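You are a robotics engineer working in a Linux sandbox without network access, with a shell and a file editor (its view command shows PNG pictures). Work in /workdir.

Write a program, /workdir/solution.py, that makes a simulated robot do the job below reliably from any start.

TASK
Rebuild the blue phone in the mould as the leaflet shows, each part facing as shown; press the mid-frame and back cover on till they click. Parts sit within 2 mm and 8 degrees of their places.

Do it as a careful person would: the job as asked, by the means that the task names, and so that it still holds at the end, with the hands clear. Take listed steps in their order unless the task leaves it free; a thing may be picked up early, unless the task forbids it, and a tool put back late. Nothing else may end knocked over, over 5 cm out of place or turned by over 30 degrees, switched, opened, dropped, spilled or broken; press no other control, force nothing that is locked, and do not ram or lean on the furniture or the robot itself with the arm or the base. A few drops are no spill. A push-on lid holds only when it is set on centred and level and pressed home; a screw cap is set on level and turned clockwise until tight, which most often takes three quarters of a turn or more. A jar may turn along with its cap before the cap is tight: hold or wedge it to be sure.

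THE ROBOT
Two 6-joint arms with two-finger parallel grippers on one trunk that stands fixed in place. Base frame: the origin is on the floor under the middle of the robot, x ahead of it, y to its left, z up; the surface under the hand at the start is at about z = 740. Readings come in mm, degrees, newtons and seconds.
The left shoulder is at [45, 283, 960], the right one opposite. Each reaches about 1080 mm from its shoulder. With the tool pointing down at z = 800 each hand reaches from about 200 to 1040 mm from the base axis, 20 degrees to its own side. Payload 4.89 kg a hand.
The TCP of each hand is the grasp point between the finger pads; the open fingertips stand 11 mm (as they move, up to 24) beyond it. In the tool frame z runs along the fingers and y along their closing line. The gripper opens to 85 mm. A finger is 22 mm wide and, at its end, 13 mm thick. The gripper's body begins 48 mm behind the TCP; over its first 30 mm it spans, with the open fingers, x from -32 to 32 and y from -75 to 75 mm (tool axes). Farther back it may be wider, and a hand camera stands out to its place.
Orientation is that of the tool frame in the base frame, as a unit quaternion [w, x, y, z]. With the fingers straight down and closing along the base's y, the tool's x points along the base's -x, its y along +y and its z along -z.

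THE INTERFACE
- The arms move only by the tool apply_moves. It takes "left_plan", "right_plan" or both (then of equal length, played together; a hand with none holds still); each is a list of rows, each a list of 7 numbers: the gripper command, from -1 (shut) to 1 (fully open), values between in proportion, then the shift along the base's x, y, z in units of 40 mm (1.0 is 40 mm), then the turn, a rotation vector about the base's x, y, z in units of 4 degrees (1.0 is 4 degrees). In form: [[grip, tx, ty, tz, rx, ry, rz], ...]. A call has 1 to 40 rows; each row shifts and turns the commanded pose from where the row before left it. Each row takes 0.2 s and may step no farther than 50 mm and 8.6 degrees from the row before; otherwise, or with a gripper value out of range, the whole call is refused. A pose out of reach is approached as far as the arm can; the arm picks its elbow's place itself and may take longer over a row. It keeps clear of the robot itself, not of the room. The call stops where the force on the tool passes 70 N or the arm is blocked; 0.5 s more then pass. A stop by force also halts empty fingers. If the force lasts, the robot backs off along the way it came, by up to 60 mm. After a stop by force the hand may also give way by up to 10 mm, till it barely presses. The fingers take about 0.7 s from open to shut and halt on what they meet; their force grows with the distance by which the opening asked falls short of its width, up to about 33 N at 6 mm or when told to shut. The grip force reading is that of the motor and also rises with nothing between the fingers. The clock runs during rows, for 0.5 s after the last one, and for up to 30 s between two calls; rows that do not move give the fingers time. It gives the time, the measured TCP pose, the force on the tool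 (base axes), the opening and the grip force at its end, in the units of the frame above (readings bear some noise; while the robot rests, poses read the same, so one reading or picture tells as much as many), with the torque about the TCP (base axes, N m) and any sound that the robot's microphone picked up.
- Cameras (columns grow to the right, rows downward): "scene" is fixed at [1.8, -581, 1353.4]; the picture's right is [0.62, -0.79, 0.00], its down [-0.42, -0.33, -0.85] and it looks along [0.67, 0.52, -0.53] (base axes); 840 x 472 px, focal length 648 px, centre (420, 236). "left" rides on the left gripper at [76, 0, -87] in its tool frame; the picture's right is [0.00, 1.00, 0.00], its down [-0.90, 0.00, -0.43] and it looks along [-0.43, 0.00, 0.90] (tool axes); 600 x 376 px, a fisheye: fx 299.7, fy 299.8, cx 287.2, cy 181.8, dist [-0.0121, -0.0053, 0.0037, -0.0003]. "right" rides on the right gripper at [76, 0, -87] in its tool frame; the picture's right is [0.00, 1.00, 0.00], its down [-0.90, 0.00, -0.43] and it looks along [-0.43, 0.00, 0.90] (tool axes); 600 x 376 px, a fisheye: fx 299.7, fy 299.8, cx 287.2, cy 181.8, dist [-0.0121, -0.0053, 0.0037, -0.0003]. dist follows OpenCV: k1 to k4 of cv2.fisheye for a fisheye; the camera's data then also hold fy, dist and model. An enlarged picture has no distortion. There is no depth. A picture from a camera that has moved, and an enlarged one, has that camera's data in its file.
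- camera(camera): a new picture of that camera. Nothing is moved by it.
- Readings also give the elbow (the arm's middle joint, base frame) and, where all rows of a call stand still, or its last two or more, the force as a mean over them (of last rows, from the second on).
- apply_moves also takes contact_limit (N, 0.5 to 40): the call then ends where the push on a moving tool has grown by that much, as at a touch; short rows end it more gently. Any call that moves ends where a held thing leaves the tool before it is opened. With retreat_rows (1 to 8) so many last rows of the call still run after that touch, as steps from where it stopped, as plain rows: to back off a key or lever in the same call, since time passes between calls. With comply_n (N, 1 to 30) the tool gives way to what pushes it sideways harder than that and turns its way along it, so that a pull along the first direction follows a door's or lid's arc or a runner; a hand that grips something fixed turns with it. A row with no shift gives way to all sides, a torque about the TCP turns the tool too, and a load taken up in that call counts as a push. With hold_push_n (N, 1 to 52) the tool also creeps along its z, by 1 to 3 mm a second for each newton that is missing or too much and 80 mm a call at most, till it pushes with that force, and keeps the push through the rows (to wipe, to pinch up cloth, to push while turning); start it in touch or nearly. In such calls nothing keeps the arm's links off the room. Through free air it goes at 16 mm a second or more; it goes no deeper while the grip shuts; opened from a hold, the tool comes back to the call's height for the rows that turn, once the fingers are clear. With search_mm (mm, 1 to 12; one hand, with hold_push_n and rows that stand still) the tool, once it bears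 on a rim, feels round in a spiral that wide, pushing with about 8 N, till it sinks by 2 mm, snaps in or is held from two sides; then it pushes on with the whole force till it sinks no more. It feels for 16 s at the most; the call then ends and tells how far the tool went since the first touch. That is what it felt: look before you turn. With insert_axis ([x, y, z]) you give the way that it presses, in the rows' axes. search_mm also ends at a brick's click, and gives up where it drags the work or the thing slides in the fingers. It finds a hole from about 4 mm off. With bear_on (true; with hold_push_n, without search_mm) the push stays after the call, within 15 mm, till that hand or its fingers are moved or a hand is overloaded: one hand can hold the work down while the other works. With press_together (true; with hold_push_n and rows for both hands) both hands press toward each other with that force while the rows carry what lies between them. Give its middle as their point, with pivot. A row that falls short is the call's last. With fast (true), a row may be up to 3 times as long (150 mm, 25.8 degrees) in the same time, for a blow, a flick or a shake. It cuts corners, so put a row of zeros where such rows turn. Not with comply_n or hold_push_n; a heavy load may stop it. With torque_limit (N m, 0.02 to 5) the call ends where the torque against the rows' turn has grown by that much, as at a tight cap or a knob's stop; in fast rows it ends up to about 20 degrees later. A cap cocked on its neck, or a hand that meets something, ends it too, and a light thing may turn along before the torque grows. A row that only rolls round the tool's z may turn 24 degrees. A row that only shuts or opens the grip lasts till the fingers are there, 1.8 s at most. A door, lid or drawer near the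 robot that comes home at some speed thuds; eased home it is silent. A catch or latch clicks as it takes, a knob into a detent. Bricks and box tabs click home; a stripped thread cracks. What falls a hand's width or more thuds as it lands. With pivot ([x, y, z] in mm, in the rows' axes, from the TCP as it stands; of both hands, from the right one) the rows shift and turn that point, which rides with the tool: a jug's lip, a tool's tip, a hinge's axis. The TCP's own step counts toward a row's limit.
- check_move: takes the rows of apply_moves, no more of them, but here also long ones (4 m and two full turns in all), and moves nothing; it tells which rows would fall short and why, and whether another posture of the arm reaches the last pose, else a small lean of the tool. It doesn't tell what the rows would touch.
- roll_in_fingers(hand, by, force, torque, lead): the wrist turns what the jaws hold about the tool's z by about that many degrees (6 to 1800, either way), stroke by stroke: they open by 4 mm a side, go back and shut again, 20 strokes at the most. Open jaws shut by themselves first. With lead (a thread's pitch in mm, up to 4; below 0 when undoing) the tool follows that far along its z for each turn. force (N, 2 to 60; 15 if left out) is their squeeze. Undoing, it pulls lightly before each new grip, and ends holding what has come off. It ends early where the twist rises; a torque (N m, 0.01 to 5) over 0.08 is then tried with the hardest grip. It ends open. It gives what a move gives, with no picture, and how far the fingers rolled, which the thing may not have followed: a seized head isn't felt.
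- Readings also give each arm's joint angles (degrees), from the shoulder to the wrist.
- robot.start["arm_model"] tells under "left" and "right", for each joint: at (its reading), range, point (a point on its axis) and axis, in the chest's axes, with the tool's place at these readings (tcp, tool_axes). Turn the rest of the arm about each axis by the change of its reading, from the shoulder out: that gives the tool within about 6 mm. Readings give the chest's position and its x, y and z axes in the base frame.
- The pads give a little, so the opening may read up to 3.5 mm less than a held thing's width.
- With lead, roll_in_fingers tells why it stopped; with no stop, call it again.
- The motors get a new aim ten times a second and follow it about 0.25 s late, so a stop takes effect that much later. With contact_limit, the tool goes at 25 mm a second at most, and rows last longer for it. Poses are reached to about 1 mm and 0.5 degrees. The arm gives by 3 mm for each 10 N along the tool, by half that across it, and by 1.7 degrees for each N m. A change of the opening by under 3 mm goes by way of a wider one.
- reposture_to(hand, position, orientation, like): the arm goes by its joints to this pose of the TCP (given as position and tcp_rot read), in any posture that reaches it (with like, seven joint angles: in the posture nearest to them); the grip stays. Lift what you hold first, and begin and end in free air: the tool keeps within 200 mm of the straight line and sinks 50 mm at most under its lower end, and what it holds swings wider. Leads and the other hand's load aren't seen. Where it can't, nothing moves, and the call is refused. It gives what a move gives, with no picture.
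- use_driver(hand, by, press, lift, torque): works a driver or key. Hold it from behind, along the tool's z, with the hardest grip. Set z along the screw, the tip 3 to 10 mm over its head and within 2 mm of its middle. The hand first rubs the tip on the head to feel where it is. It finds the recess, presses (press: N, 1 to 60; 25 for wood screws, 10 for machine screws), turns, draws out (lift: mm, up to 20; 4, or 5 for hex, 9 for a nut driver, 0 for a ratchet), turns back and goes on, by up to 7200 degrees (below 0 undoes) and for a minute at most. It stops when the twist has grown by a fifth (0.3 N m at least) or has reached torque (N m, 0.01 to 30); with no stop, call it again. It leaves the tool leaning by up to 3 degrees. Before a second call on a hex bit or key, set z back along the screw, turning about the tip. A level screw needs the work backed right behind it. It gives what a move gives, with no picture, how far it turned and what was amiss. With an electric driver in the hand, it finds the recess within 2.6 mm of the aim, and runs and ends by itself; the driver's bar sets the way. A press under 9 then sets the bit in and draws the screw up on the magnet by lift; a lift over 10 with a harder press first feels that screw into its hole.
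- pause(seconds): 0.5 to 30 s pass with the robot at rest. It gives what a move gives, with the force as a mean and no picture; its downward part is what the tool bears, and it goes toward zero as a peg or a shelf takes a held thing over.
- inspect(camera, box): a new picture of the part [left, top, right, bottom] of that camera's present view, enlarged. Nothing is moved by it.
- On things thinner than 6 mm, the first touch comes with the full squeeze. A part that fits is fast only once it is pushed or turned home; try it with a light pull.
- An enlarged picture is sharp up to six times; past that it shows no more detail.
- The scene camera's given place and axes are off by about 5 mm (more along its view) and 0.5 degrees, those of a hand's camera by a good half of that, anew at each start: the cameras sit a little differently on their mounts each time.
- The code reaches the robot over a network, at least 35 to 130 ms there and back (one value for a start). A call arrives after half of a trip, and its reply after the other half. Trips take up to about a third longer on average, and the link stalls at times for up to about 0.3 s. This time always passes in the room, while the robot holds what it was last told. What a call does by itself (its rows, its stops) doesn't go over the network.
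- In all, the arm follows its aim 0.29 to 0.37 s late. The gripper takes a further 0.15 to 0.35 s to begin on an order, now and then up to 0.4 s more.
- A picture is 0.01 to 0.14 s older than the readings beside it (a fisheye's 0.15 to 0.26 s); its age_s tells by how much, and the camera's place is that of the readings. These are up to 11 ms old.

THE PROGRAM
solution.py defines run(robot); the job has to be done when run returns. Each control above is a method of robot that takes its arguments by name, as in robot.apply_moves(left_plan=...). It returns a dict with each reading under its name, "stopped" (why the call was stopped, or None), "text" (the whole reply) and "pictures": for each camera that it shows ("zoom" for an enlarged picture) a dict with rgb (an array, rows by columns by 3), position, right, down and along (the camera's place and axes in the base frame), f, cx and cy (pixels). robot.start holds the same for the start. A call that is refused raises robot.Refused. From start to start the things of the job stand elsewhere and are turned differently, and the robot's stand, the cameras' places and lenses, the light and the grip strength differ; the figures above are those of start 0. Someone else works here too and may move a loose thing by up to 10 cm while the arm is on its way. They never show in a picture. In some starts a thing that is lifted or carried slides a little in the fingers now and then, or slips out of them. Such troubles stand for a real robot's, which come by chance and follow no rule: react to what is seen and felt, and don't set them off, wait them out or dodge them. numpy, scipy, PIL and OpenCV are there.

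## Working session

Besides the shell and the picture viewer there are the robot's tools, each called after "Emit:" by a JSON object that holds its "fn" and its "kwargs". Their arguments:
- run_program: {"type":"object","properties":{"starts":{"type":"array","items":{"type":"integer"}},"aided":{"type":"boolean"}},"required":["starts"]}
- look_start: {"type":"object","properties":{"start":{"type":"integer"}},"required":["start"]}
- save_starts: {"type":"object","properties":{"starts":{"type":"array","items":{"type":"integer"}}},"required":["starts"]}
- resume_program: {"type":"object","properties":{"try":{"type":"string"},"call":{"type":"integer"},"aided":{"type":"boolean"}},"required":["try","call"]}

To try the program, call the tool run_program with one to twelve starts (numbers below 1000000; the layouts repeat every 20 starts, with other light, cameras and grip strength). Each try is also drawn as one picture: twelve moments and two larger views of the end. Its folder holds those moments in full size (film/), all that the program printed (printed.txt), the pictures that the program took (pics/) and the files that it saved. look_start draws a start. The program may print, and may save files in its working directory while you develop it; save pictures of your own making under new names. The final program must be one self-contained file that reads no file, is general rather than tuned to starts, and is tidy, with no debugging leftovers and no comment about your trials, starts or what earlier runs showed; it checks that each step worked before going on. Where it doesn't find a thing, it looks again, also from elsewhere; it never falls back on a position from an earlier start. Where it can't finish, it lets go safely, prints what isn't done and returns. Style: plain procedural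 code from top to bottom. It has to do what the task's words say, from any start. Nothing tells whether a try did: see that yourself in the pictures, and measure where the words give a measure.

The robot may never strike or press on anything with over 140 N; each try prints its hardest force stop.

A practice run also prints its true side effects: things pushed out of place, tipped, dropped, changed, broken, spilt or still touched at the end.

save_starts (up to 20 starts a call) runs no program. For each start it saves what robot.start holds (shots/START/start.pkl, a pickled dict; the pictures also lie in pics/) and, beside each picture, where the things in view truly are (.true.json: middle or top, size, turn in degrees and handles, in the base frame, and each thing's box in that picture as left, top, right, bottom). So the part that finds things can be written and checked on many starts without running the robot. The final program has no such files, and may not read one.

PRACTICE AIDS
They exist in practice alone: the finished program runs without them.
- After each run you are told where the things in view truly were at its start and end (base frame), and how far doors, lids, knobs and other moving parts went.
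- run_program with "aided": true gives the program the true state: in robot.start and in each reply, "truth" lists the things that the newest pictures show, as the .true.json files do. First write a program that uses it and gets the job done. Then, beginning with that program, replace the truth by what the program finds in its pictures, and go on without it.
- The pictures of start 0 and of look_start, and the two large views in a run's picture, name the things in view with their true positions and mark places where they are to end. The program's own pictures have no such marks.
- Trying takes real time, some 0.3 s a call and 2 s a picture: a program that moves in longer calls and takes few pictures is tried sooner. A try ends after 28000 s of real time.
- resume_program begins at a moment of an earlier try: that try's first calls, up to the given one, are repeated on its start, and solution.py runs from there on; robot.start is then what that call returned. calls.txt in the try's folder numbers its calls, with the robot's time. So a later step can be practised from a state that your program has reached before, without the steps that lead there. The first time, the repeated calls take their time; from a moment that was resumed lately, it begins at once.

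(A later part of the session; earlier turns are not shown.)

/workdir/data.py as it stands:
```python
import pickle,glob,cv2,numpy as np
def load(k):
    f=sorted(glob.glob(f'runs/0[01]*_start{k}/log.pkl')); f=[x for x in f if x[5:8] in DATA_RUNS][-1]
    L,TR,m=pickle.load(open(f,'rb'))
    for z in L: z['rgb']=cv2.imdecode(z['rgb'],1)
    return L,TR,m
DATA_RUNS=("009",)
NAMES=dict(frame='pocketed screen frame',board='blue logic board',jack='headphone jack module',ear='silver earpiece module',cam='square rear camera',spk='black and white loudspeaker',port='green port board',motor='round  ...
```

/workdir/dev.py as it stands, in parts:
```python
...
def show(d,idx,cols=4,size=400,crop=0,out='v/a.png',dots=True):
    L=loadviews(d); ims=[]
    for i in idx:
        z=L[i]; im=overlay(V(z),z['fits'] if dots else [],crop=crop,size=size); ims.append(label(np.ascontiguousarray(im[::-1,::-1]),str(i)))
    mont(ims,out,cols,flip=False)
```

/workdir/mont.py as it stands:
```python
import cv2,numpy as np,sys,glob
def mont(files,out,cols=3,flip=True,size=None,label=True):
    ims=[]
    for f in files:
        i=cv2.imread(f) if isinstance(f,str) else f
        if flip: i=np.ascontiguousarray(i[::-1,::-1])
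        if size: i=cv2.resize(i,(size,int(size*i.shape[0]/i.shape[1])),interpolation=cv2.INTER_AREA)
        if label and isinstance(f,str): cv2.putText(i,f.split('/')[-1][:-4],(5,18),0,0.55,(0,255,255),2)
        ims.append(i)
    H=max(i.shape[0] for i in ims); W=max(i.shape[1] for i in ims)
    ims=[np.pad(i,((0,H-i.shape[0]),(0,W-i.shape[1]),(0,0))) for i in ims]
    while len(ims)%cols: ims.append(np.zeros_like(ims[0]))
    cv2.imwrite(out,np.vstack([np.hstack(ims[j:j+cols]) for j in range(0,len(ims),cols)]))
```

```bash
cd /workdir; cat src/e_plan.py src/f_find.py
```

```text
# ---------------------------------------------------------------- planning
# Heights are mapped in the mould's axes. A grasp is the pose of the point between the fingertips.

MAP_CORNER, MAP_SHAPE, CELLS = np.array([-560, -340]), (1400, 2240), 2
GAP = 2.5


def is_small(name):
    return BODIES[name].radius < 15


def is_large(name):
    return BODIES[name].radius > 50


def centre_of(name):
    return carry(world.parts[name], BODIES[name].middle)


def others(name, among=None):
    return {other: place for other, place in world.parts.items() if other != name and (among is None or other in among)}


def seat_of(name):
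    """Where a part belongs."""
    if name == 'screen frame':
        return raised(world.mould, PAD)
    return world.parts['screen frame'] @ pose(SEATS[name])


def nearest_seat(name, place):
    """The seat, turned as far toward a pose as the part's symmetry allows."""
    turn = yaw_of(inv(seat_of(name)) @ place)
    return seat_of(name) @ pose(turn=(0, 0, turn - wrap(turn, SYMMETRY.get(name, 360))))


def deviation(name, place, target):
    """How far a part's corners are from those of a target pose: at most sideways, and their heights over it."""
    corners = hull_points(name)
    errors = carry(inv(target) @ place, corners) - corners
    return norm(errors[:, :2], axis=1).max(), errors[:, 2]


def off_seat(name):
    return deviation(name, world.parts[name], nearest_seat(name, world.parts[name]))[0]


def cells_of(points):
    return np.clip(np.rint((points[..., :2] - MAP_CORNER) * CELLS), 0, np.array(MAP_SHAPE[::-1]) - 1).astype(np.int32)


def paint(heights, piece, place):
    corners = carry(place, [(*corner, z) for corner in piece.outline for z in (piece.bottom, piece.top)])
    cells = cells_of(corners)
    low, high = cells.min(0), cells.max(0) + 1
    inside = cv2.fillConvexPoly(np.zeros((high - low)[::-1], np.uint8), cv2.convexHull(cells - low), 1) > 0
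    top = np.full(inside.shape, corners[:, 2].max())
    if abs(place[2, 2]) > 0.5:
        origin = carry(place, (0, 0, piece.top if place[2, 2] > 0 else piece.bottom))
        spots = np.dstack(np.meshgrid(*map(np.arange, low, high))) / CELLS + MAP_CORNER
        top = np.minimum(top, origin[2] - (spots - origin[:2]) @ place[:2, 2] / place[2, 2])
    window = heights[low[1]:high[1], low[0]:high[0]]
    window[inside] = np.maximum(window, top)[inside]


def height_map(parts):
    heights = np.full(MAP_SHAPE, TABLE, np.float32)
    heights[:(BENCH_EDGE - MAP_CORNER[1]) * CELLS] = -100
    for piece in [prism(rectangle(*fixture[:4]), TABLE, fixture[4]) for fixture in FIXTURES] + BODIES['mould'].prisms:
        paint(heights, piece, np.eye(4))
    for name, place in parts.items():
        for piece in BODIES[name].prisms:
            paint(heights, piece, inv(world.mould) @ place)
    return heights


def widened(heights, margin):
    return cv2.dilate(heights, np.ones((int(2 * margin * CELLS) + 1,) * 2, np.uint8))


def clearance(heights, points):
    """How high points of the base frame are above the map."""
    local = on_bench(points)
    cells = cells_of(local)
    return local[..., 2] - heights[cells[..., 1], cells[..., 0]]


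def hand_points(width):
    """Points under the fingers, as they go between this width and GAP more a side, and under the rest of the hand."""
    outward = np.linspace(0, GAP + 13, 9)
    fingers = [(x, side * (width / 2 + y), -max(0, y - GAP - 7) / 4)
               for x in np.linspace(-11, 11, 11) for y in outward for side in (-1, 1)]
    flanks = [(x, side * (width / 2 + y), z)
              for x in (-11, 11) for y in outward[::2] for z in (-3, -6, -10, -15) for side in (-1, 1)]
    links = [(x, side * (width / 2 + 32), -40) for x in (-20, 20) for side in (-1, 1)]
    body = [(x, y, -54) for x in (-32, 0, 32) for y in (-75, -40, 0, 40, 75)]
    camera = [(x, y, -75) for x in (60, 105) for y in (-28, 28)]
    wrist = [(x, y, z) for x, y in circle(0, 0, 110)[::2] for z in (-160, -300)]
    return np.array(fingers + flanks + links + body + camera + wrist)


def leaflet_overlap(points, part):
    """How far points reach to where the leaflet may lean; it can't stand before the part."""
    local = on_bench(points)
    foot = max(LEAFLET_FOOT, on_bench(part)[1] + 10)
    return max(0, (local[:, 1] - foot - 0.7 * (local[:, 2] - TABLE)).max())


def hull_points(name):
    """Points along the edges of the shape that the fingers meet."""
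    body = BODIES[name]
    outline = body.prisms[0].outline if name == 'motor' else rectangle(0, 0, *body.size[:2], 0.3)
    return solid([prism(outline, 0, min(body.size[2], max(4.0, body.prisms[0].top)))], 1).points


def leading(flags):
    """How many flags are set before the first that isn't."""
    return np.argmin(np.r_[flags, False])


def grasp_frames(name, plain):
    """Axes for a hand that closes across the part: plain ones, or those that are skewed or pitched against it."""
    yaws = range(0, 360, 15 if name == 'motor' else 90)
    turns = [(yaw, pitch) for yaw in yaws for pitch in range(-165, 181, 15) if plain == (pitch == 0)]
    if is_small(name) and not plain:
        turns += [(yaw, 0) for yaw in range(0, 360, 15) if yaw not in yaws]
    centre = world.parts[name] @ pose(BODIES[name].middle)
    frames = [(pitch, centre @ pose(turn=(0, 0, yaw)) @ DOWN @ pose(turn=(0, pitch, 0))) for yaw, pitch in turns]
    return [(pitch, frame) for pitch, frame in frames if tilt_of(frame @ DOWN) < 56]


def grasps(name, plain):
    """Grasps in each of those frames, slid along the pads and as deep as there is room and need."""
    around = {other: place for other, place in others(name).items()
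              if (name, other) != ('back cover', 'mid-frame') or other not in world.placed}
    points, heights = carry(world.parts[name], hull_points(name)), height_map(around)
    tight, roomy = widened(heights, 1), widened(heights, 2.5)
    rises = GRIP_HEIGHTS.get(name, 0) + np.arange(0, 10, 0.5)
    found = []
    for pitch, frame in grasp_frames(name, plain):
        local = carry(inv(frame), points)
        longest, rounding = abs(local[:, 0]).max() + 7, 3 * abs(np.sin(np.radians(pitch))) * (name == 'motor')
        for slide in np.linspace(-longest, longest, 2 * int(longest / (1.5 if is_small(name) else 3)) + 1):
            under, near = (local[abs(local[:, 0] - slide) < half] for half in (10, 12.5))
            if len(under) < 6 or np.ptp(near[:, 1]) > 76:
                continue
            width = np.ptp(near[:, 1])
            sides = [under[abs(under[:, 1] - end) < 0.6] for end in (under[:, 1].min(), under[:, 1].max())]
            deepest = frame @ pose((slide, near[:, 1].min() + width / 2, under[:, 2].max()))
            swept = carry(deepest, hand_points(width)) - rises[:, None, None] * deepest[:3, 2]
            free = clearance(tight, swept).min(1) > -0.4
            if not free[-1]:
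                continue
            step = len(free) - leading(free[::-1])
            bite = under[:, 2].max() - max(0, rises[step]) - max(side[:, 2].min() for side in sides) - rounding
            if bite > 0.9 and width - np.ptp(under[:, 1]) < 0.5:
                found.append(SimpleNamespace(
                    pose=deepest @ pose((0, 0, -rises[step])), width=width, pitch=pitch, slide=slide, rise=rises[step],
                    bite=bite, length=min(np.ptp(side[:, 0]) for side in sides),
                    grounded=clearance(heights, swept[step]).min() < 0.2,
                    cramp=np.clip(-0.4 - clearance(roomy, swept[step]).min(), 0, 2),
                    leaflet=leaflet_overlap(swept[step], frame[:3, 3])))
    return found


def release_height(name, fingers, heights):
    """How high over its seat a part is let go, so that neither it nor these points of the fingers touch anything."""
    return max(REST_HEIGHTS.get(name, RIM - FLOOR), -clearance(heights, fingers).min()) + 0.7


def greatest_lean(pitch):
    """How far the hand can lean near the bench, which is less where that brings its camera down."""
    return 55 if pitch > 0 else 28


def tried(tips):
    """About how many grasps or drags have already failed near this pose."""
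    return sum(np.exp(-norm(six_of(inv(tips) @ failed) / [4, 4, 4, 20, 20, 20])) for failed in world.failed)


def best_grasp(hand, name, to_seat, plain):
    """The best grasp. Its seat is where the part can go straight away, or None if it has to be laid down first.

    One camera can't tell how deep a small part sits in the fingers, so it goes to its seat only from a grasp in which
    its underside is flush with the fingertips, both having stood on the same ground.
    """
    place = world.parts[name]
    in_phone = widened(height_map(others(name, world.placed)), 1)
    options = [grasp for grasp in grasps(name, plain) if abs(wrist_turn(hand, grasp.pose)) < WRIST_RANGE]
    for grasp in options:
        grasp.flush = plain and tilt_of(place) < 0.01 and grasp.rise == 0 and grasp.grounded
        grasp.seat, onward = None, 12
        if to_seat and plain and abs(grasp.slide) < 40 and (grasp.flush or not is_small(name)):
            for turn in range(0, 360, SYMMETRY.get(name, 360)):
                seat = seat_of(name) @ pose(turn=(0, 0, turn))
                end = seat @ inv(place) @ grasp.pose
                drop = release_height(name, carry(end, hand_points(grasp.width)), in_phone)
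                twist = abs(wrist_turn(hand, end))
                if twist < WRIST_RANGE and drop + twist / 150 < onward:
                    grasp.seat, onward = seat, drop + twist / 150
        grasp.cost = (onward + 3 * max(0, 3.4 - grasp.bite) + 0.3 * max(0, 9 - grasp.length) * (name != 'motor')
                      + 0.1 * abs(grasp.slide) + grasp.cramp + 0.2 * grasp.leaflet + 6 * tried(grasp.pose)
                      + abs(wrist_turn(hand, grasp.pose)) / 150 + tilt_of(grasp.pose @ DOWN) / 15
                      + max(0, abs(grasp.pitch) - greatest_lean(grasp.pitch) - 40) / 4
                      + 0.15 * (9 - grasp.slide * np.sign(grasp.pitch)) * (abs(grasp.pitch) > 30) * is_small(name))
    return min(options, key=lambda grasp: grasp.cost, default=None)


def choose_grasp(hand, name, to_seat):
    options = [best_grasp(hand, name, to_seat, True)]
    if options[0] is None or options[0].cost > 16:
        options.append(best_grasp(hand, name, to_seat, False))
    return min(filter(None, options), key=lambda grasp: grasp.cost, default=None)


def inset(points, distance):
    """Points drawn in toward the upright line through their middle."""
    outward = (points - points.mean(0)) * [1, 1, 0]
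    return points - distance * outward / (norm(outward, axis=1)[:, None] + 1e-9)


def fingerholds(hand, name):
    """Poses in which the shut fingertips press on a part and on nothing else, each with a cost, the best first."""
    heights, around, centre = height_map(world.parts), height_map(others(name)), centre_of(name)
    own, tight = np.where(heights > around, heights, -100), widened(around, 1)
    offsets, fingers = np.mgrid[-18:19:2, -18:19:2, 0:1].reshape(3, -1).T, hand_points(-2 * GAP)
    options = []
    for yaw in range(0, 360, 15):
        tips = upright(centre, yaw)
        points = carry(tips, fingers) + offsets[:, None]
        gaps = clearance(own, points)
        rises = -gaps.min(1)
        room = clearance(tight, points).min(1) + rises
        contact = (gaps + rises[:, None] < 0.3).sum(1)
        for offset, rise, count in zip(*(values[room > 0.8] for values in (offsets, rises, contact))):
            if rise > 0 and abs(wrist_turn(hand, tips)) < WRIST_RANGE:
                place = pose(offset + (0, 0, rise)) @ tips
                options.append((6 / count + norm(offset) / 10 + 6 * tried(place), place))
    return sorted(options, key=lambda option: option[0])


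def choose_drag(hand, name, to_seat):
    """How the shut fingertips best drag a part by its top to where it can be grasped well."""
    place, centre, heights = world.parts[name], centre_of(name), height_map(others(name))
    tight, ground = widened(heights, 1), -widened(-heights, 2 + BODIES[name].radius / 2.5)
    core = inset(carry(place, hull_points(name)), 1.5)
    core[:, 2] += 1 + np.clip(-clearance(heights, core), 0, 3)
    holds, options = fingerholds(hand, name)[:150], []
    for angle in np.radians(yaw_of(world.mould) + np.arange(0, 360, 30)):
        path = np.arange(1, 19)[:, None, None] * np.array([np.cos(angle), np.sin(angle), 0])
        falls = clearance(ground, centre + path[:, 0]) > clearance(ground, centre) + 3.5
        room = leading((clearance(heights, core + path).min(1) > 0) & ~falls)
        drags = []
        for cost, tips in holds:
            swept = carry(tips, hand_points(-2 * GAP)) + path
            distance = min(room, leading(clearance(tight, swept).min(1) > 0.5))
            if distance >= 4:
                drags.append(SimpleNamespace(pose=tips, shift=path[distance - 1, 0], turn=0,
                                             cost=cost - distance / 6 + 0.3 * leaflet_overlap(swept[-1], centre)))
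        if drags:
            options.append(min(drags, key=lambda drag: drag.cost))
            world.parts[name] = pose(options[-1].shift) @ place
            grasp = best_grasp(hand, name, to_seat, True)
            options[-1].cost += 7 + (grasp.cost if grasp else 40)
            world.parts[name] = place
    return min(options, key=lambda drag: drag.cost, default=None)


def choose_nudge(hand, name):
    """The drag that takes a part from the rim of its seat into it, or None."""
    holds, seat = fingerholds(hand, name), nearest_seat(name, world.parts[name])
    shift = (carry(seat, BODIES[name].middle) - centre_of(name)) * [1, 1, 0]
    turn = yaw_of(seat @ inv(world.parts[name]))
    return SimpleNamespace(pose=holds[0][1], shift=shift * (1 + 1 / (norm(shift) + 0.2)), turn=turn) if holds else None


def free_spot(name, turn):
    """A pose for a part, turned by a multiple of 90 from the mould, on a clear flat piece of the bench nearby."""
    heights = height_map({})
    heights[height_map({**others(name), 'mould': raised(world.mould, 1)}) > heights] = 100
    spots = np.mgrid[-320:321:5, (-120 if is_small(name) else -150):121:5].reshape(2, -1).T
    cells = tuple(cells_of(spots).T[::-1])
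    cost = norm(spots - 0.7 * on_bench(centre_of(name))[:2], axis=1)
    for margin, weight in (25, 30 if is_small(name) else 1), (19, 20), (4, 100):
        room = np.int32(CELLS * (BODIES[name].size[:2] + 2 * margin))
        kernel = np.ones(room if turn % 180 else room[::-1], np.uint8)
        ground = cv2.dilate(heights, kernel)[cells]
        cost += weight * (ground - cv2.erode(heights, kernel)[cells])
    cost += 100 * np.maximum(0, ground)
    return world.mould @ pose((*spots[cost.argmin()], ground[cost.argmin()]), (0, 0, turn))


# ---------------------------------------------------------------- finding things

TILES = [(x, y, TABLE + 4) for x, rows in zip((-285, -95, 95, 285), (1, -1, 1, -1)) for y in (-90, 95)[::rows]]
LEAST_MERIT = {'back cover': 0.75, 'motor': 0.85, 'mould': 0.9}


def convincing(name, found, leeway=0):
    return found is not None and found.support > 0.45 and merit(found) > LEAST_MERIT.get(name, 1.15) - leeway


def blockers(name, held=()):
    """The bodies at the mould that may hide a thing."""
    places = {'mould': world.mould, **others(name, world.placed), **dict(held)}
    return [(BODIES[other], place) for other, place in places.items() if other != name]


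def find_mould(hand):
    for x, y in [(540, 0), (540, 250), (400, -100), (680, -100), (400, 150)]:
        point = np.array([x, y, BENCH_HEIGHT - TABLE])
        move(hand, viewpoint(hand, point, 0, 430, 16), rest=2)
        found = recognise([look(hand, point, 270)], 'mould', point, 190, 15)
        if convincing('mould', found):
            return pose((*found.pose[:2, 3], point[2]), (0, 0, yaw_of(found.pose)))
    raise Trouble('the mould was not found')


def calibrate(hand):
    """Corrects the camera's mount, and the mould's pose, by views with the wrist turned four ways."""
    centre, sights = world.mould[:3, 3], []
    for turn in (-135, -45, 45, 135):
        view = view_from(hand, centre, 100, easy_yaw(hand, centre) + turn, 250, 13)
        found = recognise([view], 'mould', centre, 25, 15)
        if convincing('mould', found):
            sights.append((view.camera, inv(view.camera) @ found.pose))
    if len(sights) < 3:
        raise Trouble('the mould could not be seen well enough')

    def misfit(x):
        mould = pose((*x[6:8], centre[2]), (0, 0, x[8]))
        errors = [six_of(inv(mould) @ camera @ pose_of(x[:6]) @ seen) * [1, 1, 1, 4, 4, 4] for camera, seen in sights]
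        return np.r_[np.ravel(errors), x[:6] * [0.1, 0.1, 0.1, 1.5, 1.5, 1.5]]

    x = least_squares(misfit, np.r_[np.zeros(6), centre[:2], yaw_of(world.mould)], loss='soft_l1').x
    hand.mount = hand.mount @ pose_of(x[:6])
    world.mould = pose((*x[6:8], centre[2]), (0, 0, x[8]))


def gauge_fingertips(hand):
    """Touches the bare pad and looks at the mould, to learn where the fingertips end in the camera's picture."""
    hand.asked, errors = 12, []
    tool = upright(carry(world.mould, (0, 0, PAD + tip_length(12))), square_yaw(hand, world.mould[:3, 3]))
    travel(hand, raised(tool, 8))
    for _ in range(3):
        if touch(hand, raised(tool, -5)):
            found = fit([look(hand, world.mould[:3, 3], 85)], 'mould', world.mould, spread(3, 0.3), 4)
            if found.support > 0.5:
                errors.append(carry(inv(hand.aim) @ found.pose, (0, 0, PAD))[2] - tip_length(hand.opening))
        back_off(hand, 5)
    if not errors:
        raise Trouble('the fingertips could not be gauged on the mould')
    hand.mount = raised(hand.mount, -np.mean(errors))


def wide_views(points, turn):
    views = []
    for point in points:
        hand = hand_for(point)
        views.append((point, view_from(hand, point, 155, wrap(yaw_of(world.mould), 90) + turn, 400, 16)))
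    return views


def sightings(name, views, lean, rejected):
    """Where a part may lie, going by wide views, the likeliest point first."""
    body, known = BODIES[name], height_map(others(name))
    known[known <= np.minimum(height_map({}), 2)] = -100

    def handicap(eye, rays):
        levels = [eye + rays * (world.mould[2, 3] + z - eye[2]) / rays[..., 2:] for z in (TABLE + 1, 0, 8)]
        x, y, _ = np.moveaxis(on_bench(levels[0]), -1, 0)
        beyond = (abs(x) > 400) | (y < BENCH_EDGE) | (y > LEAFLET_FOOT + 25)
        rejections = sum(norm((levels[1] - point)[..., :2], axis=-1) < 12 for point in rejected)
        return 0.25 * (clearance(known, np.array(levels)) < 0).any(0) + 0.2 * rejections + 9 * beyond

    guesses = [(*found, view) for point, view in views for found in search(view, name, point, 105, lean, 4, handicap)]
    guesses = sorted((guess for guess in guesses if guess[0] > -1), key=lambda guess: -guess[0])
    fits = [(score, fit([view], name, guess, spread(5, 12), 1.3 * pixel_size(body)))
            for score, guess, view in guesses[:6]]
    points = []
    for _, found in sorted(fits, key=lambda pair: -2 * pair[0] - merit(pair[1])):
        point = carry(found.pose, body.middle)
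        if all(norm(point - other) > 12 for other in points):
            points.append(point)
    return points[:3]


def places_to_look(name, survey, rejected):
    """Yields points where a part may lie, looking ever more widely."""
    if name in world.parts:
        last = centre_of(name)
        yield last
        yield from sightings(name, wide_views([last], 0), 180, rejected)
    if survey:
        yield from sightings(name, survey, 40, rejected)
        yield from sightings(name, survey, 180, rejected)
    for turn in (0, 90, -90):
        yield from sightings(name, wide_views(carry(world.mould, TILES), turn), 180, rejected)


def settled(name, found):
    """A part's pose, made to rest on what is under it, and exactly flat if it lies face up over level ground."""
    body, heights = BODIES[name], height_map(others(name))
    underside = carry(found.pose, hull_points(name) * [1, 1, 0])
    ground = (underside[:, 2] - clearance(heights, inset(underside, 2))).max()
    level = np.mean(underside[:, 2] - clearance(heights, underside) > ground - 0.1) > 0.65
    if not level or tilt_of(found.pose) > min(11, 150 / body.radius) or abs(found.pose[2, 3] - ground) > 5.5:
        gap = clearance(-widened(-heights, 1.5), carry(found.pose, body.points)).min()
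        return raised(found.pose, -gap * (abs(gap) < 4.5))
    flat = pose((*found.pose[:2, 3], ground), (0, 0, yaw_of(found.pose)))
    flat = fit(found.views, name, flat, spread((2, 2, 3), (0.1, 0.1, 3)), 1.5, blockers(name)).pose
    return pose((*flat[:2, 3], ground), (0, 0, yaw_of(flat)))


def plausible(name, found):
    """Whether a part in this pose would be neither sunk in the bench nor afloat."""
    points = carry(found.pose, BODIES[name].points)
    return (clearance(-widened(-height_map({}), 2), points).min() > -7
            and clearance(widened(height_map(others(name)), 2), points).min() < 6)


def find(name, survey=()):
    """Measures how a part lies. A fair match will do where other views have shown one at the same place."""
    fair, rejected = [], []
    for attempt, point in enumerate(places_to_look(name, survey, rejected)):
        views = close_views(point, 1.1 * BODIES[name].radius + 22, attempt + len(world.failed))
        matches = []
        for lean in (60, 180):
            if not any(merit(found) > 1.3 for found in matches):
                found = recognise(views, name, point, 22, lean, blockers(name))
                matches += [found] if convincing(name, found, 0.2) and plausible(name, found) else []
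        if not matches:
            rejected.append(point)
            continue
        found = max(matches, key=merit)
        centre = carry(found.pose, BODIES[name].middle)
        if convincing(name, found) or any(norm(centre - at) < 5 for at in fair):
            world.parts[name] = settled(name, found)
            return
        fair.append(centre)
    raise Trouble(f'the {name} was not found')
```

```bash
cd /workdir; cat src/g_handle.py src/h_job.py; cat tail_dev.py tail_res.py
```

```text
# ---------------------------------------------------------------- handling
# A hold is the pose of a part in the tool's axes, and whether that is known well enough to seat the part.

SQUEEZE = 3


def holding(hand):
    return hand.opening > hand.asked + 1.4


def let_go(hand):
    set_opening(hand, hand.opening + 2 * GAP)
    back_off(hand, 30)


def watch(hand, name, hold, view, leeway):
    """Measures the held part anew. A small one that has slid by more than leeway is no longer known."""
    doubt = spread((1.5, 1.5, 0.02), (0.3, 0.3, 1 if name == 'motor' else 3)) if is_small(name) else spread(3, 6)
    found = fit([view], name, hand.aim @ hold.pose, doubt, 2.5 if is_small(name) else 5)
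    place = inv(hand.aim) @ found.pose
    slid = is_small(name) and deviation(name, place, hold.pose)[0] > leeway
    hold.known &= holding(hand) and found.support > 0.45 and not slid
    if hold.known:
        hold.pose = place


def hover(hand, name, tips, opening):
    """Brings the fingertips to just over a pose by a last look at a part, and gives the hand's pose for it or None."""
    body, tool = BODIES[name], tips @ pose((0, 0, -tip_length(opening - 2 * GAP)))
    hand.asked = opening
    if travel(hand, tool @ pose((0, 0, -35))) or touch(hand, tool @ pose((0, 0, -12)), 4):
        return None
    doubt = spread((1.5, 1.5, 0.3), (0.5, 0.5, 2)) if is_small(name) else spread(1.5, 1.5)
    found = fit([look(hand, centre_of(name), body.radius + 10)], name, world.parts[name], doubt, 2.5, blockers(name))
    shift = (found.pose @ inv(world.parts[name]) @ tips)[:3, 3] - tips[:3, 3]
    if found.support < 0.4 or norm(shift) > 4 or norm(six_of(inv(tool) @ hand.aim)[3:]) > 3:
        return None
    tool, world.parts[name] = pose(0.7 * shift) @ tool, pose(0.7 * shift) @ world.parts[name]
    move(hand, tool @ pose((0, 0, -8)))
    return tool


def approach(hand, name, grasp):
    """Brings the open fingers round a part, and tells whether they got there."""
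    tool, beyond = hover(hand, name, grasp.pose, grasp.width + 2 * GAP), 2.5 * grasp.grounded
    if tool is None:
        return False
    short = touch(hand, tool @ pose((0, 0, beyond)))
    grasp.flush &= short > 0
    return short - beyond < min(2.2, grasp.bite)


def pick(hand, name, grasp):
    """Takes hold of a part and lifts it. Gives the hold, or None if the fingers didn't get it."""
    if approach(hand, name, grasp):
        for asked in grasp.width - SQUEEZE - np.array([0, 3.2, 6.4]):
            if not holding(hand):
                set_opening(hand, max(0, asked))
    if not holding(hand) or hand.opening > grasp.width + 3:
        if hand.asked < grasp.width:
            set_opening(hand, grasp.width + 2 * GAP)
        back_off(hand, 30)
        return None
    hold = SimpleNamespace(pose=inv(hand.aim) @ world.parts[name], known=grasp.flush or not is_small(name))
    if grasp.flush:
        hold.pose[2, 3] = tip_length(hand.opening)
    watch(hand, name, hold, look(hand, centre_of(name), BODIES[name].radius + 8), 4)
    move(hand, raised(hand.aim, 14), stride=7)
    if hold.known:
        watch(hand, name, hold, look(hand, (hand.aim @ hold.pose)[:3, 3], BODIES[name].radius + 8), 0.6)
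    return hold


def take_to(hand, name, hold, goal):
    """Carries a held part slowly to a pose of the hand, low over all that lies on the way."""
    heights = np.maximum(0, widened(height_map(others(name)), 25))
    fingers = hand_points(hand.opening) + (0, 0, tip_length(hand.opening))
    points = np.r_[fingers, carry(hold.pose, hull_points(name))]
    path = path_through(hand, [*turning_points(hand.aim, goal), goal], 15)
    path = [raised(tool, 7 - clearance(heights, carry(tool, points)).min()) for tool in path]
    return move(hand, *path, goal, stride=25, rest=2)


def lay_down(hand, name, hold):
    """Lays a held part on a free spot, as nearly face up and as nearly turned to its seat as the hand can."""
    pitch = np.degrees(np.arctan2(hold.pose[0, 2], -hold.pose[2, 2]))
    lean = pose(turn=(0, np.clip(pitch, -greatest_lean(-1), greatest_lean(1)), 0))
    fingers, options = hand_points(hand.opening) + (0, 0, tip_length(hand.opening)), []
    for turn in (0, 90, 180, 270):
        spot = free_spot(name, turn)
        tool = upright((0, 0, 0), yaw_of(spot @ inv(hold.pose))) @ lean
        corners = carry(tool @ hold.pose, hull_points(name))
        lowest = np.r_[corners, carry(tool, fingers)][:, 2].min()
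        tool[:3, 3] = spot[:3, 3] - (*corners[:, :2].mean(0), lowest)
        reach = leaflet_overlap(carry(tool, fingers), spot[:3, 3])
        twist = abs(wrist_turn(hand, tool))
        options.append((abs(wrap(turn)) / 2 + twist / 3 + 1000 * (twist > WRIST_RANGE - 10) + 20 * reach, tool))
    tool = min(options, key=lambda option: option[0])[1]
    take_to(hand, name, hold, raised(tool, 12))
    if holding(hand):
        touch(hand, raised(tool, -4), 1.5)


def bring_to_seat(hand, name, hold, seat):
    """Steers a held part by sight to just over its seat, and tells whether it is there."""
    base = 'mould' if is_large(name) else 'screen frame'
    home = world.mould if is_large(name) else world.parts[base]
    in_phone = widened(height_map(others(name, world.placed)), 1)
    if take_to(hand, name, hold, raised(seat @ inv(hold.pose), 12)):
        return False
    spare = 0
    for attempt in range(18):
        view = look(hand, seat[:3, 3], max(45, BODIES[name].radius + 12))
        watch(hand, name, hold, view, 0.6)
        tips = seat @ inv(hold.pose) @ pose((0, 0, tip_length(hand.opening)))
        height = release_height(name, carry(tips, hand_points(hand.opening)), in_phone) + spare
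        found = fit([view], base, home, spread(1.2, 0.15), 3, blockers(base, {name: hand.aim @ hold.pose}))
        if not hold.known or height > 8 or found.support < 0.3:
            break
        target = raised(found.pose @ inv(home) @ seat, height)
        sideways, heights = deviation(name, hand.aim @ hold.pose, target)
        if sideways < 0.45 + 0.25 * is_large(name) + 0.035 * attempt and abs(heights.mean()) < 1:
            return True
        error = six_of(inv(hand.aim) @ target @ inv(hold.pose))
        goal = hand.aim @ pose_of(error * (1 if norm(error[:3]) > 2.5 else max(0.3, 1 / (attempt + 1))))
        spare += 0.6 * bool(move(hand, raised(goal, 3), goal, stride=3, rest=2, contact_limit=3))
    move(hand, raised(hand.aim, 20), stride=10)
    return False


def drag_part(hand, name, drag):
    world.failed += [drag.pose, pose(centre_of(name))]
    tool = hover(hand, name, drag.pose, 0)
    if tool is not None and touch(hand, raised(tool, -6)):
        motion = pose(centre_of(name) + drag.shift, (0, 0, drag.turn)) @ pose(-centre_of(name))
        move(hand, motion @ hand.aim, stride=2, hold_push_n=3)
        world.parts[name] = motion @ world.parts[name]
    back_off(hand, 30)


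def transfer(hand, name, grasp):
    """Picks a part up and puts it down: in the grasp's seat if it can, else on a free spot. Tells if it was seated."""
    hold = pick(hand, name, grasp)
    if hold is None:
        world.failed.append(grasp.pose)
        return False
    seated = hold.known and grasp.seat is not None and bring_to_seat(hand, name, hold, grasp.seat)
    if not seated and holding(hand):
        lay_down(hand, name, hold)
    place = hand.aim @ hold.pose
    world.parts[name] = grasp.seat if seated else raised(place, -clearance(height_map(others(name)), place[:3, 3]))
    let_go(hand)
    return seated


def move_part(name, to_seat):
    """Takes a part one step toward its seat, or toward a free spot.

    Tells whether it should now be in its seat. Otherwise the part has been looked for anew.
    """
    hand, drags = hand_for(centre_of(name)), tried(pose(centre_of(name)))
    nudge = choose_nudge(hand, name) if to_seat and name not in PRESSED and drags < 1.6 and off_seat(name) < 5 else None
    if nudge:
        drag_part(hand, name, nudge)
        world.parts[name] = nearest_seat(name, world.parts[name])
        return True
    grasp = choose_grasp(hand, name, to_seat)
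    drag = choose_drag(hand, name, to_seat) if grasp is None or (grasp.cost > 7 and drags < 0.2) else None
    if drag and (grasp is None or drag.cost < grasp.cost):
        drag_part(hand, name, drag)
    elif grasp is None:
        world.failed.append(pose(centre_of(name)))
    elif transfer(hand, name, grasp):
        return True
    find(name)
    return False


def clicked():
    return 'snap' in world.sounds or 'click' in world.sounds


def press(name):
    """Presses a part on until it clicks, in its middle, since a push near an end would lever the clips open."""
    hand, top = world.hand, carry(world.parts[name], (0, 0, BODIES[name].size[2]))
    tool = raised(upright(top, square_yaw(hand, top)), tip_length(0))
    hand.asked = 0
    travel(hand, raised(tool, 10))
    touch(hand, raised(tool, -4))
    for force in (10, 14, 20, 28):
        if not clicked():
            play(hand, [[0] * 6] * 6, hold_push_n=force)
    back_off(hand, 25)
    hand.aim = reading(hand.side)
    return clicked()


# ---------------------------------------------------------------- the job

ATTEMPTS = 16


def align(views, name, place):
    """Corrects the views' cameras by a thing whose pose is known."""
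    for view in views:
        found = fit([view], name, place, spread(2, 0.2), 4.5, blockers(name))
        if found.support > 0.35:
            view.camera, view.play = place @ inv(found.pose) @ view.camera, 0.1


def misplaced(names, attempt):
    """Looks at parts in the phone, and gives those that aren't in their seats, the latest first."""
    radius = max(BODIES[name].radius for name in names)
    views = close_views(seat_of(names[0])[:3, 3] + (0, 0, 3), max(radius + 10, 35), attempt)
    align(views, *(('mould', world.mould) if is_large(names[0]) else ('screen frame', world.parts['screen frame'])))
    wrong = []
    for name in names:
        found = fit(views, name, world.parts.get(name, seat_of(name)), spread(1.5, 4), 2.5, blockers(name))
        seat = nearest_seat(name, found.pose)
        sideways, heights = deviation(name, found.pose, seat)
        seated = found.support > 0.4 and sideways < 1.6 and heights.max() < (5 if name in PRESSED else 1.2)
        if name == 'screen frame' and not seated:
            return [name]
        if name == 'screen frame':
            world.parts[name] = pose((*found.pose[:2, 3], seat[2, 3]), (0, 0, yaw_of(found.pose)))
            align(views, name, world.parts[name])
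        elif seated:
            world.parts[name] = seat
        else:
            wrong.insert(0, name)
    return wrong


def check_phone(names):
    """Takes a part that two looks show out of its seat off the list of placed ones.

    The parts that ride in a displaced screen frame are forgotten until it is back in the mould.
    """
    for name in misplaced(sorted(names, key=ORDER.index), 0):
        if misplaced([name], 1):
            world.placed.remove(name)
            for rider in world.placed if name == 'screen frame' else []:
                world.parts.pop(rider, None)
            find(name)
            return


def footprint(name):
    return cv2.convexHull(np.float32(carry(world.parts[name], hull_points(name))[:, :2]))


def in_the_way(name):
    """Whether a loose part lies on the mould or on another part."""
    x, y, z = on_bench(carry(world.parts[name], hull_points(name))).T
    below = [other for other in others(name) if centre_of(other)[2] < centre_of(name)[2]]
    return (((abs(x) < 48) & (abs(y) < 80) & (z > 1)).any()
            or any(cv2.intersectConvexConvex(footprint(name), footprint(other))[0] > 20 for other in below))


def put_aside(name):
    for _ in range(ATTEMPTS):
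        if not in_the_way(name):
            return
        move_part(name, False)
    raise Trouble(f'the {name} could not be put aside')


def prepare():
    """Finds the mould and the parts, calibrates both hands and clears the mould."""
    move(world.idle, rest_pose(world.idle))
    world.mould = find_mould(world.hand)
    calibrate(world.hand)
    change_hands()
    calibrate(world.hand)
    survey = wide_views(carry(world.mould, TILES[::world.hand.sign]), 0)
    for name in sorted(ORDER, key=lambda name: -BODIES[name].radius):
        find(name, survey)
    for name in sorted(ORDER, key=lambda name: -centre_of(name)[2]):
        put_aside(name)
    gauge_fingertips(world.hand)
    change_hands()
    gauge_fingertips(world.hand)


def assemble():
    attempts = dict.fromkeys(ORDER, 0)
    while len(world.placed) < len(ORDER):
        name = next(name for name in ORDER if name not in world.placed)
        attempts[name] += 1
        if attempts[name] > ATTEMPTS:
            raise Trouble(f'the {name} could not be seated')
        world.sounds, on_phone = '', 'screen frame' in world.placed and in_the_way(name)
        if move_part(name, True) or name in PRESSED and off_seat(name) < 1.6:
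            world.placed.append(name)
            check_phone([name] if name in PRESSED else world.placed)
        elif on_phone and name not in PRESSED:
            check_phone(['screen frame'])
        if name in PRESSED and name in world.placed and not press(name):
            world.placed.remove(name)
            put_aside(name)
            if name == 'mid-frame':
                check_phone(world.placed)
    if 'pop' in world.sounds:
        del world.placed[-len(PRESSED):]
        raise Trouble('a clip has popped open')


def clear_hands():
    """Sets down what the working hand may still hold, and takes the hand away."""
    hand = world.hand
    if holding(hand):
        touch(hand, raised(hand.aim, -80), 2)
        let_go(hand)
    hand.asked = min(85, max(hand.asked, hand.opening))
    move(hand, raised(hand.aim, max(0, BENCH_HEIGHT + 200 - hand.aim[2, 3])), rest_pose(hand))


def run(robot):
    world.robot, world.reply = robot, robot.start
    world.parts, world.placed, world.failed, world.sounds = {}, [], [], ''
    world.hand, world.idle = new_hand('left'), new_hand('right')
    try:
        prepare()
        assemble()
        print('The phone is rebuilt.')
    except (Trouble, robot.Refused) as trouble:
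        print(f'Stopped: {trouble}. Not done:', ', '.join(name for name in ORDER if name not in world.placed))
    clear_hands()


import pickle,time,sys
np.set_printoptions(suppress=True,precision=2,linewidth=200)
VIEWS=[]; TRUTH={}; STATES=[]
NAMES={'screen frame':'pocketed screen frame','logic board':'blue logic board','jack':'headphone jack module','earpiece':'silver earpiece module','camera':'square rear camera','speaker':'black and white loudspeaker','port board':'green port board','motor':'round vibration motor','battery':'yellow-banded battery','mid-frame':'small mid-frame','back cover':'blue back cover'}
LOG=open('log.txt','w'); T0=time.process_time()
def log(*a): print(f'[{world.robot.n}]',*a,file=LOG,flush=True)
def note(r):
    t=r.get('truth') or []
    if isinstance(t,dict): t=t.get('things',[])
    for x in t: TRUTH[x['name']]=x
class Spy:
    def __init__(s,r): s.r=r; s.start=r.start; s.Refused=r.Refused; s.n=0; note(r.start)
    def __getattr__(s,k):
        def f(**a):
            r=getattr(s.r,k)(**a); note(r); s.n+=1
            if r.get('heard'): log('HEARD',r['heard'])
            if r.get('stopped'): log('   stop',sys._getframe(3).f_code.co_name,sys._getframe(4).f_code.co_name,str(r['stopped'])[:110],r.get(world.hand.side+'_wrist_force'))
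            return r
        return f
def tr(name):
    t=TRUTH.get(NAMES.get(name)); return t and (t['centre'],t['yaw'],t['tilt'])
_look=look
def look(hand,point,radius):
    v=_look(hand,point,radius); v.n=len(VIEWS)
    VIEWS.append(dict(png=cv2.imencode('.jpg',v.rgb.astype(np.uint8),[1,96])[1],f=v.f,centre=v.centre,camera=v.camera,aim=hand.aim,mount=hand.mount,opening=hand.opening,side=hand.side,call=world.robot.n,fits=[],truth=dict(TRUTH),by=sys._getframe(1).f_code.co_name,point=point,parts=dict(world.parts),placed=list(world.placed),mould=getattr(world,'mould',None)))
    return v
_fit=fit
def fit(views,name,guess,*a):
    r=_fit(views,name,guess,*a); by=sys._getframe(1).f_code.co_name
    if by in ('watch','hover','bring_to_seat','misplaced','align','gauge_fingertips'):
        for v in views: VIEWS[v.n]['fits'].append((name,VIEWS[v.n]['camera']@inv(v.camera)@r.pose))
        if by!='align' or r.support<.6: log('   ',by,'v',views[0].n,name,f's{r.support:.2f} c{r.colour:.2f}',six_of(inv(guess)@r.pose),tr(name) if by in ('misplaced','hover') else '')
    return r
_rec=recognise
def recognise(views,name,*a):
    r=_rec(views,name,*a)
    if r:
        for v in views: VIEWS[v.n]['fits'].append((name,r.pose))
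        log('  recognise v',views[0].n,name,f's{r.support:.2f} c{r.colour:.2f}',carry(r.pose,BODIES[name].middle),f'yaw {yaw_of(r.pose):.1f} tilt {tilt_of(r.pose):.1f}',tr(name))
    else: log('  recognise v',views[0].n,name,None,tr(name))
    return r
_dev=deviation
def deviation(name,place,target):
    r=_dev(name,place,target); by=sys._getframe(1).f_code.co_name
    if by!='watch': log('      dev',by,name,f'side {r[0]:.2f} h {r[1].min():.2f}..{r[1].max():.2f}',six_of(inv(target)@place))
    return r
def traced(fn,show):
    f=globals()[fn]
    def g(*a):
        r=f(*a); log(fn,*show(r,*a)); return r
    globals()[fn]=g
traced('find',lambda r,n,*a:(n,centre_of(n),f'yaw {yaw_of(world.parts[n]):.1f} tilt {tilt_of(world.parts[n]):.1f}',tr(n),f'cpu {time.process_time()-T0:.0f}'))
traced('sightings',lambda r,n,v,l,j:(n,l,np.array(r).round().tolist()))
traced('calibrate',lambda r,h:(h.side,six_of(h.mount),six_of(world.mould)))
traced('gauge_fingertips',lambda r,h:(h.side,six_of(h.mount)))
traced('choose_grasp',lambda r,h,n,t:(h.side,n,r and (' '.join(f'{k} {float(v):.1f}' for k,v in vars(r).items() if k not in('pose','seat')),'direct' if r.seat is not None else 'INDIRECT',f'wrist {wrist_turn(h,r.pose):.0f} lean {tilt_of(r.pose@DOWN):.0f}')))
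traced('choose_drag',lambda r,h,n,t:(h.side,n,r and (f'cost {r.cost:.1f}',r.shift,r.pose[:3,3]-centre_of(n))))
traced('choose_nudge',lambda r,h,n:(n,r and (r.shift,round(r.turn,1),r.pose[:3,3]-centre_of(n))))
traced('drag_part',lambda *a:())
traced('touch',lambda r,*a:(f'short {r:.1f}',))
traced('approach',lambda r,*a:(r,))
traced('pick',lambda r,h,n,g:(n,r and (r.known,six_of(DOWN@pose((0,0,-tip_length(h.opening)))@r.pose)),h.asked,h.opening,world.reply[h.side+'_finger_force']))
traced('release_height',lambda r,*a:()) if 0 else None
traced('lay_down',lambda r,h,n,*a:(n,on_bench(h.aim[:3,3]),holding(h)))
traced('bring_to_seat',lambda r,h,n,hold,s:(n,r,hold.known,holding(h),'height',((h.aim@hold.pose)[2,3]-s[2,3]).round(1)))
traced('misplaced',lambda r,*a:(r,))
traced('press',lambda r,*a:(r,))
_mp=move_part
def move_part(name,to_seat):
    STATES.append((world.robot.n,name,pickle.dumps({k:v for k,v in vars(world).items() if k not in('robot','reply')}))); log('==== move_part',name,to_seat,'clock',world.reply['clock'])
    return _mp(name,to_seat)
_run=run
def run(robot):
    try: _run(Spy(robot))
    finally:
        pickle.dump(VIEWS,open('views.pkl','wb')); pickle.dump(STATES,open('states.pkl','wb')); log('END',[(n,tr(n)) for n in ORDER]); print('calls',world.robot.n,'views',len(VIEWS),'cpu',round(time.process_time()-T0))


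def resume(robot,run_dir,call):
    st=[s for s in pickle.load(open(f'/workdir/runs/{run_dir}/states.pkl','rb')) if s[0]==call][-1]
    vars(world).update(pickle.loads(st[2])); world.robot=Spy(robot); world.robot.n=call
    world.reply=world.robot.pause(seconds=.5)
def dump():
    pickle.dump(VIEWS,open('views.pkl','wb')); pickle.dump(STATES,open('states.pkl','wb'))
```

```bash
cd /workdir; cat dev.py | head -60; python -c "
from dev import *
show('026_start9',[36,37,39,40],2,450)
"; head -c 6000 runs/026_start9/log.txt
```

```text
import glob,sys,time,pickle
for f in sorted(glob.glob('/workdir/src/[a-z]_*.py')): exec(compile(open(f).read(),f,'exec'))
from data import load,NAMES
from mont import mont
np.set_printoptions(suppress=True,precision=2,linewidth=200)
KEY=dict(frame='screen frame',board='logic board',jack='jack',ear='earpiece',cam='camera',spk='speaker',port='port board',motor='motor',batt='battery',mid='mid-frame',cover='back cover',mould='mould')
def mkview(z,HE=np.eye(4)):
    C=np.eye(4); C[:3,:3]=Rotation.from_matrix(np.c_[z['right'],z['down'],z['along']]).as_matrix(); C[:3,3]=z['position']
    rgb=z['rgb'].astype(np.float32)
    return SimpleNamespace(rgb=rgb,smooth=cv2.GaussianBlur(rgb,(0,0),.8),f=z['f'],centre=np.array([z['cx'],z['cy']])-.5,camera=C@HE,fingers=[],play=.6)
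def overlay(view,items,crop=None,size=300,blockers=()):
    im=view.rgb[...,::-1].astype(np.uint8).copy(); k=2; im=cv2.resize(im,None,fx=k,fy=k,interpolation=cv2.INTER_CUBIC); c=None
    for name,P in items:
        seen=inv(view.camera)@P; b=BODIES[name]
        e=visible_edges(view,b,seen,[(o,inv(view.camera)@p) for o,p in [*blockers,*view.fingers]])
        uv=(pixels(view,carry(seen,e[0]))+.5)*k-.5
        for u in uv: cv2.circle(im,tuple(np.int32(np.clip(u,-1e4,1e4)*16)),24,(0,255,0) if c is None else (255,0,255),-1,cv2.LINE_AA,4)
        if c is None: m=carry(seen,b.middle); c=pixels(view,m)*k; r=int(view.f*k*(crop or b.radius*1.3+3)/m[2])
    if c is not None and crop!=0:
        im=cv2.getRectSubPix(im,(2*r,2*r),(float(c[0]),float(c[1])))
    return cv2.resize(im,(size,size*im.shape[0]//im.shape[1]),interpolation=cv2.INTER_AREA)
def label(im,s):
    for i,l in enumerate(s.split('\n')): cv2.putText(im,l,(3,14+15*i),0,.45,(0,0,0),3); cv2.putText(im,l,(3,14+15*i),0,.45,(0,255,255),1)
    return im
def loadviews(d):
    out=[]
    for z in pickle.load(open(glob.glob(f'/workdir/runs/{d}*')[0]+'/views.pkl' if '/' not in d else d,'rb')):
        out.append(z)
    return out
def V(z):
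    rgb=cv2.imdecode(z['png'],1).astype(np.float32)
    h=SimpleNamespace(aim=z['aim'],opening=z['opening'])
    return SimpleNamespace(rgb=rgb,smooth=cv2.GaussianBlur(rgb,(0,0),.8),f=z['f'],centre=z['centre'],camera=z['camera'],fingers=finger_bodies(h),play=.9)
def show(d,idx,cols=4,size=400,crop=0,out='v/a.png',dots=True):
    L=loadviews(d); ims=[]
    for i in idx:
        z=L[i]; im=overlay(V(z),z['fits'] if dots else [],crop=crop,size=size); ims.append(label(np.ascontiguousarray(im[::-1,::-1]),str(i)))
    mont(ims,out,cols,flip=False)
[105] choose_grasp right jack ('width 12.9 pitch 0.0 slide 0.0 rise 0.0 bite 4.2 length 7.5 grounded 1.0 cramp 0.0 leaflet 0.0 flush 1.0 cost 12.5', 'INDIRECT', 'wrist -10 lean 0')
[107] touch short 0.0
[108]     hover v 0 jack s0.86 c0.83 [-1.08  0.71 -0.22 -0.1   0.09 -0.16] ([633.0, -189.0, 742.0], 0.0, 0)
[110]    stop touch g stopped in row 11 (right hand): the force on the tool changed by as much as was asked; the commanded pose now  [-0.6, -0.1, 1.5]
[110] touch short 2.5
[110] approach True
[112]     watch v 1 jack s0.81 c0.69 [-0.63  0.22 -0.   -0.06 -0.07  0.31] 
[114]     watch v 2 jack s0.85 c0.58 [ 0.04  0.03 -0.   -0.06 -0.06 -0.06] 
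[114] pick jack (np.True_, array([-0.63,  0.23, -0.  , -0.13, -0.12,  0.25])) 9.925000000000011 13.0 8.8
[121]   recognise v 3 jack s0.17 c0.24 [ 524.66 -290.68  734.83] yaw 74.7 tilt 41.5 ([522.0, -290.0, 742.0], -180.0, 180)
[121]   recognise v 3 jack s0.46 c0.55 [ 523.16 -293.34  734.47] yaw 177.0 tilt 130.0 ([522.0, -290.0, 742.0], -180.0, 180)
[123] sightings jack 180 [[520.0, -291.0, 747.0], [533.0, -321.0, 745.0], [460.0, -321.0, 745.0]]
[127]   recognise v 6 jack s0.29 c0.25 [ 524.68 -292.51  742.  ] yaw -89.9 tilt 1.1 ([522.0, -290.0, 742.0], -180.0, 180)
[127]   recognise v 6 jack s0.83 c0.76 [ 522.46 -290.95  742.26] yaw 0.0 tilt 179.7 ([522.0, -290.0, 742.0], -180.0, 180)
[127] find jack [ 522.46 -290.95  742.11] yaw 0.0 tilt 179.7 ([522.0, -290.0, 742.0], -180.0, 180) cpu 22
[127] DROPPED jack ([522.0, -290.0, 742.0], -180.0, 180)
[127] choose_grasp right earpiece ('width 8.6 pitch 0.0 slide 0.0 rise 0.0 bite 4.0 length 13.1 grounded 1.0 cramp 0.0 leaflet 0.0 flush 1.0 cost 12.5', 'INDIRECT', 'wrist -68 lean 0')
[129] touch short 0.0
[130]     hover v 8 earpiece s0.91 c0.90 [ 1.86  1.21 -0.12 -0.04 -0.55  0.85] ([401.0, -281.0, 742.0], 113.0, 0)
[132]    stop touch g stopped in row 11 (right hand): the force on the tool changed by as much as was asked; the commanded pose now  [0.2, -0.1, 0.6]
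[132] touch short 2.5
[132] approach True
[134]     watch v 9 earpiece s0.88 c0.83 [ 0.2  -0.13 -0.    0.01 -0.08  0.2 ] 
[136]     watch v 10 earpiece s0.88 c0.87 [-0.06 -0.04 -0.    0.03  0.01 -0.09] 
[136] pick earpiece (np.True_, array([  -0.13,    0.13,   -0.  ,   -0.1 ,   -0.06, -179.89])) 5.630000000000109 9.3 10.1
[143]   recognise v 11 earpiece s0.15 c0.45 [ 399.82 -295.14  723.47] yaw -90.8 tilt 61.3 ([398.0, -294.0, 742.0], 2.0, 180)
[143]   recognise v 11 earpiece s0.83 c0.85 [ 398.16 -294.01  738.97] yaw -176.9 tilt 176.9 ([398.0, -294.0, 742.0], 2.0, 180)
[143] find earpiece [ 398.16 -294.01  742.28] yaw -176.9 tilt 176.9 ([398.0, -294.0, 742.0], 2.0, 180) cpu 32
[143] DROPPED earpiece ([398.0, -294.0, 742.0], 2.0, 180)
[143] choose_grasp right camera ('width 11.9 pitch 0.0 slide -1.6 rise 0.0 bite 4.0 length 10.2 grounded 1.0 cramp 0.0 leaflet 0.0 flush 1.0 cost 12.5', 'INDIRECT', 'wrist -57 lean 0')
[145] touch short 0.0
[146]     hover v 13 camera s0.79 c0.57 [-0.8  -1.32  0.2  -0.36  0.25 -0.13] ([588.0, -156.0, 746.0], -43.0, 0)
[148]    stop touch g stopped in row 12 (right hand): the force on the tool changed by as much as was asked; the commanded pose now  [-0.4, 0.3, 0.4]
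[148] touch short 2.2
[148] approach True
[150]     watch v 14 camera s0.62 c0.28 [ 1.26  0.38  0.   -0.03 -0.15  1.56] 
[152]     watch v 15 camera s0.65 c0.27 [ 0.02 -0.01  0.   -0.07 -0.18 -0.02] 
[152] pick camera (np.True_, array([-0.32,  0.35,  0.01, -0.09, -0.33,  1.54])) 8.85000000000008 11.9 12.0
[159]   recognise v 16 camera s0.90 c0.61 [541.25 -33.75 744.03] yaw 179.3 tilt 60.3 ([483.0, -55.0, 743.0], -86.0, 180)
[159]   recognise v 16 camera s0.44 c0.33 [541.39 -29.65 746.13] yaw -6.6 tilt 66.8 ([483.0, -55.0, 743.0], -86.0, 180)
[161] sightings camera 180 [[482.0, -58.0, 745.0], [540.0, 26.0, 748.0]]
[165]   recognise v 19 camera s0.18 c0.18 [471.12 -61.81 785.85] yaw -123.2 tilt 62.9 ([483.0, -55.0, 743.0], -86.0, 180)
[165]   recognise v 19 camera s0.88 c0.86 [483.79 -56.55 741.75] yaw 4.2 tilt 179.5 ([483.0, -55.0, 743.0], -86.0, 180)
[165] find camera [483.79 -56.55 742.64] yaw 4.2 tilt 179.5 ([483.0, -55.0, 743.0], -86.0, 180) cpu 54
[165] DROPPED camera ([483.0, -55.0, 743.0], -86.0, 180)
[165] choose_grasp right speaker ('width 14.6 pitch 0.0 slide 6.6 rise 0.0 bite 4.4 length 10.2 grounded 1.0 cramp 0.0 leaflet 6.9 flush 1.0 cost 14.1', 'INDIRECT', 'wrist 16 lean 0')
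[167] touch short 0.0
[168]     hover v 21 speaker s0.81 c0.81 [-0.98 -1.96  0.05 -0.28 -0.21  0.21] ([645.0, -14.0, 742.0], -50.0, 0)
[170]    stop touch g stopped in row 12 (right hand): the force on the tool changed by as much as was asked; the commanded pose now  [0.2, 0.1, 1.3]
[170] touch short 1.5
[170] approach True
[172]     watch v 22 speaker s0.73 c0.63 [-0.06 -0.18 -0.   -0.19 -0.08  0.55] 
[174]     watch v 23 speaker s0.77 c0.54 [-0.02  0.02 -0.   -0.15  0.01 -0.66] 
[174] pick speaker (np.True_, array([  6.47,   0.09,  -0.  ,  -0.32,   0.21, -90.12])) 11.640000000000043 14.7 12.3
[181]   recognise v 24 speaker s0.87 c0.91 [561.11 -22.87 753.51] yaw 84.7 tilt 38.5 ([561.0, -22.0, 755.0], -96.0, 38)
[181] find speaker [561.11 -22.87 755.74] yaw 84.7 tilt 38.5 ([561.0, -22.0, 755.0], -96.0, 38) cpu 56
[181] DROPPED speaker ([561.0, -22.0, 755.0], -96.0, 38)
[181] choose_grasp right speaker ('width 14.6 pitch 0.0 slide 3.3 rise 1.0 bite 3.4 length 13.2 grounded 0.0 cramp 0.0 leaflet 0.0 flush 0.0 cost 15.1', 'INDIRECT', 'wrist -33 lean 38')
[183] touch short 0.0
[184]     hover v 26 speaker s0.80 c0.90 [ 0.26  0.79 -0.03  0.62  0.42 -0.39] ([561.0, -22.0, 755.0], -96.0, 38)
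[186] touch short 0.0
[186] approach True
[188]     watch v 27 speaker s0.77 c0.78 [ 0.15 -0.35  0.   -0.45  0.2  -0.15] 
[189] pick speaker (False, array([ 3.41, -0.06, -1.11, -0.02, -0.06, 90.03])) 11.640000000000022 15.2 9.9
[196]   recognise v 28 speaker s0.56 c0.15 [544.93 -29.75 746.44] yaw -96.1 tilt 69.1 ([590.0, 9.0, 742.0], -12.0, 0)
[196]   recognise v 28 speaker s0.47 c0.08 [54
```

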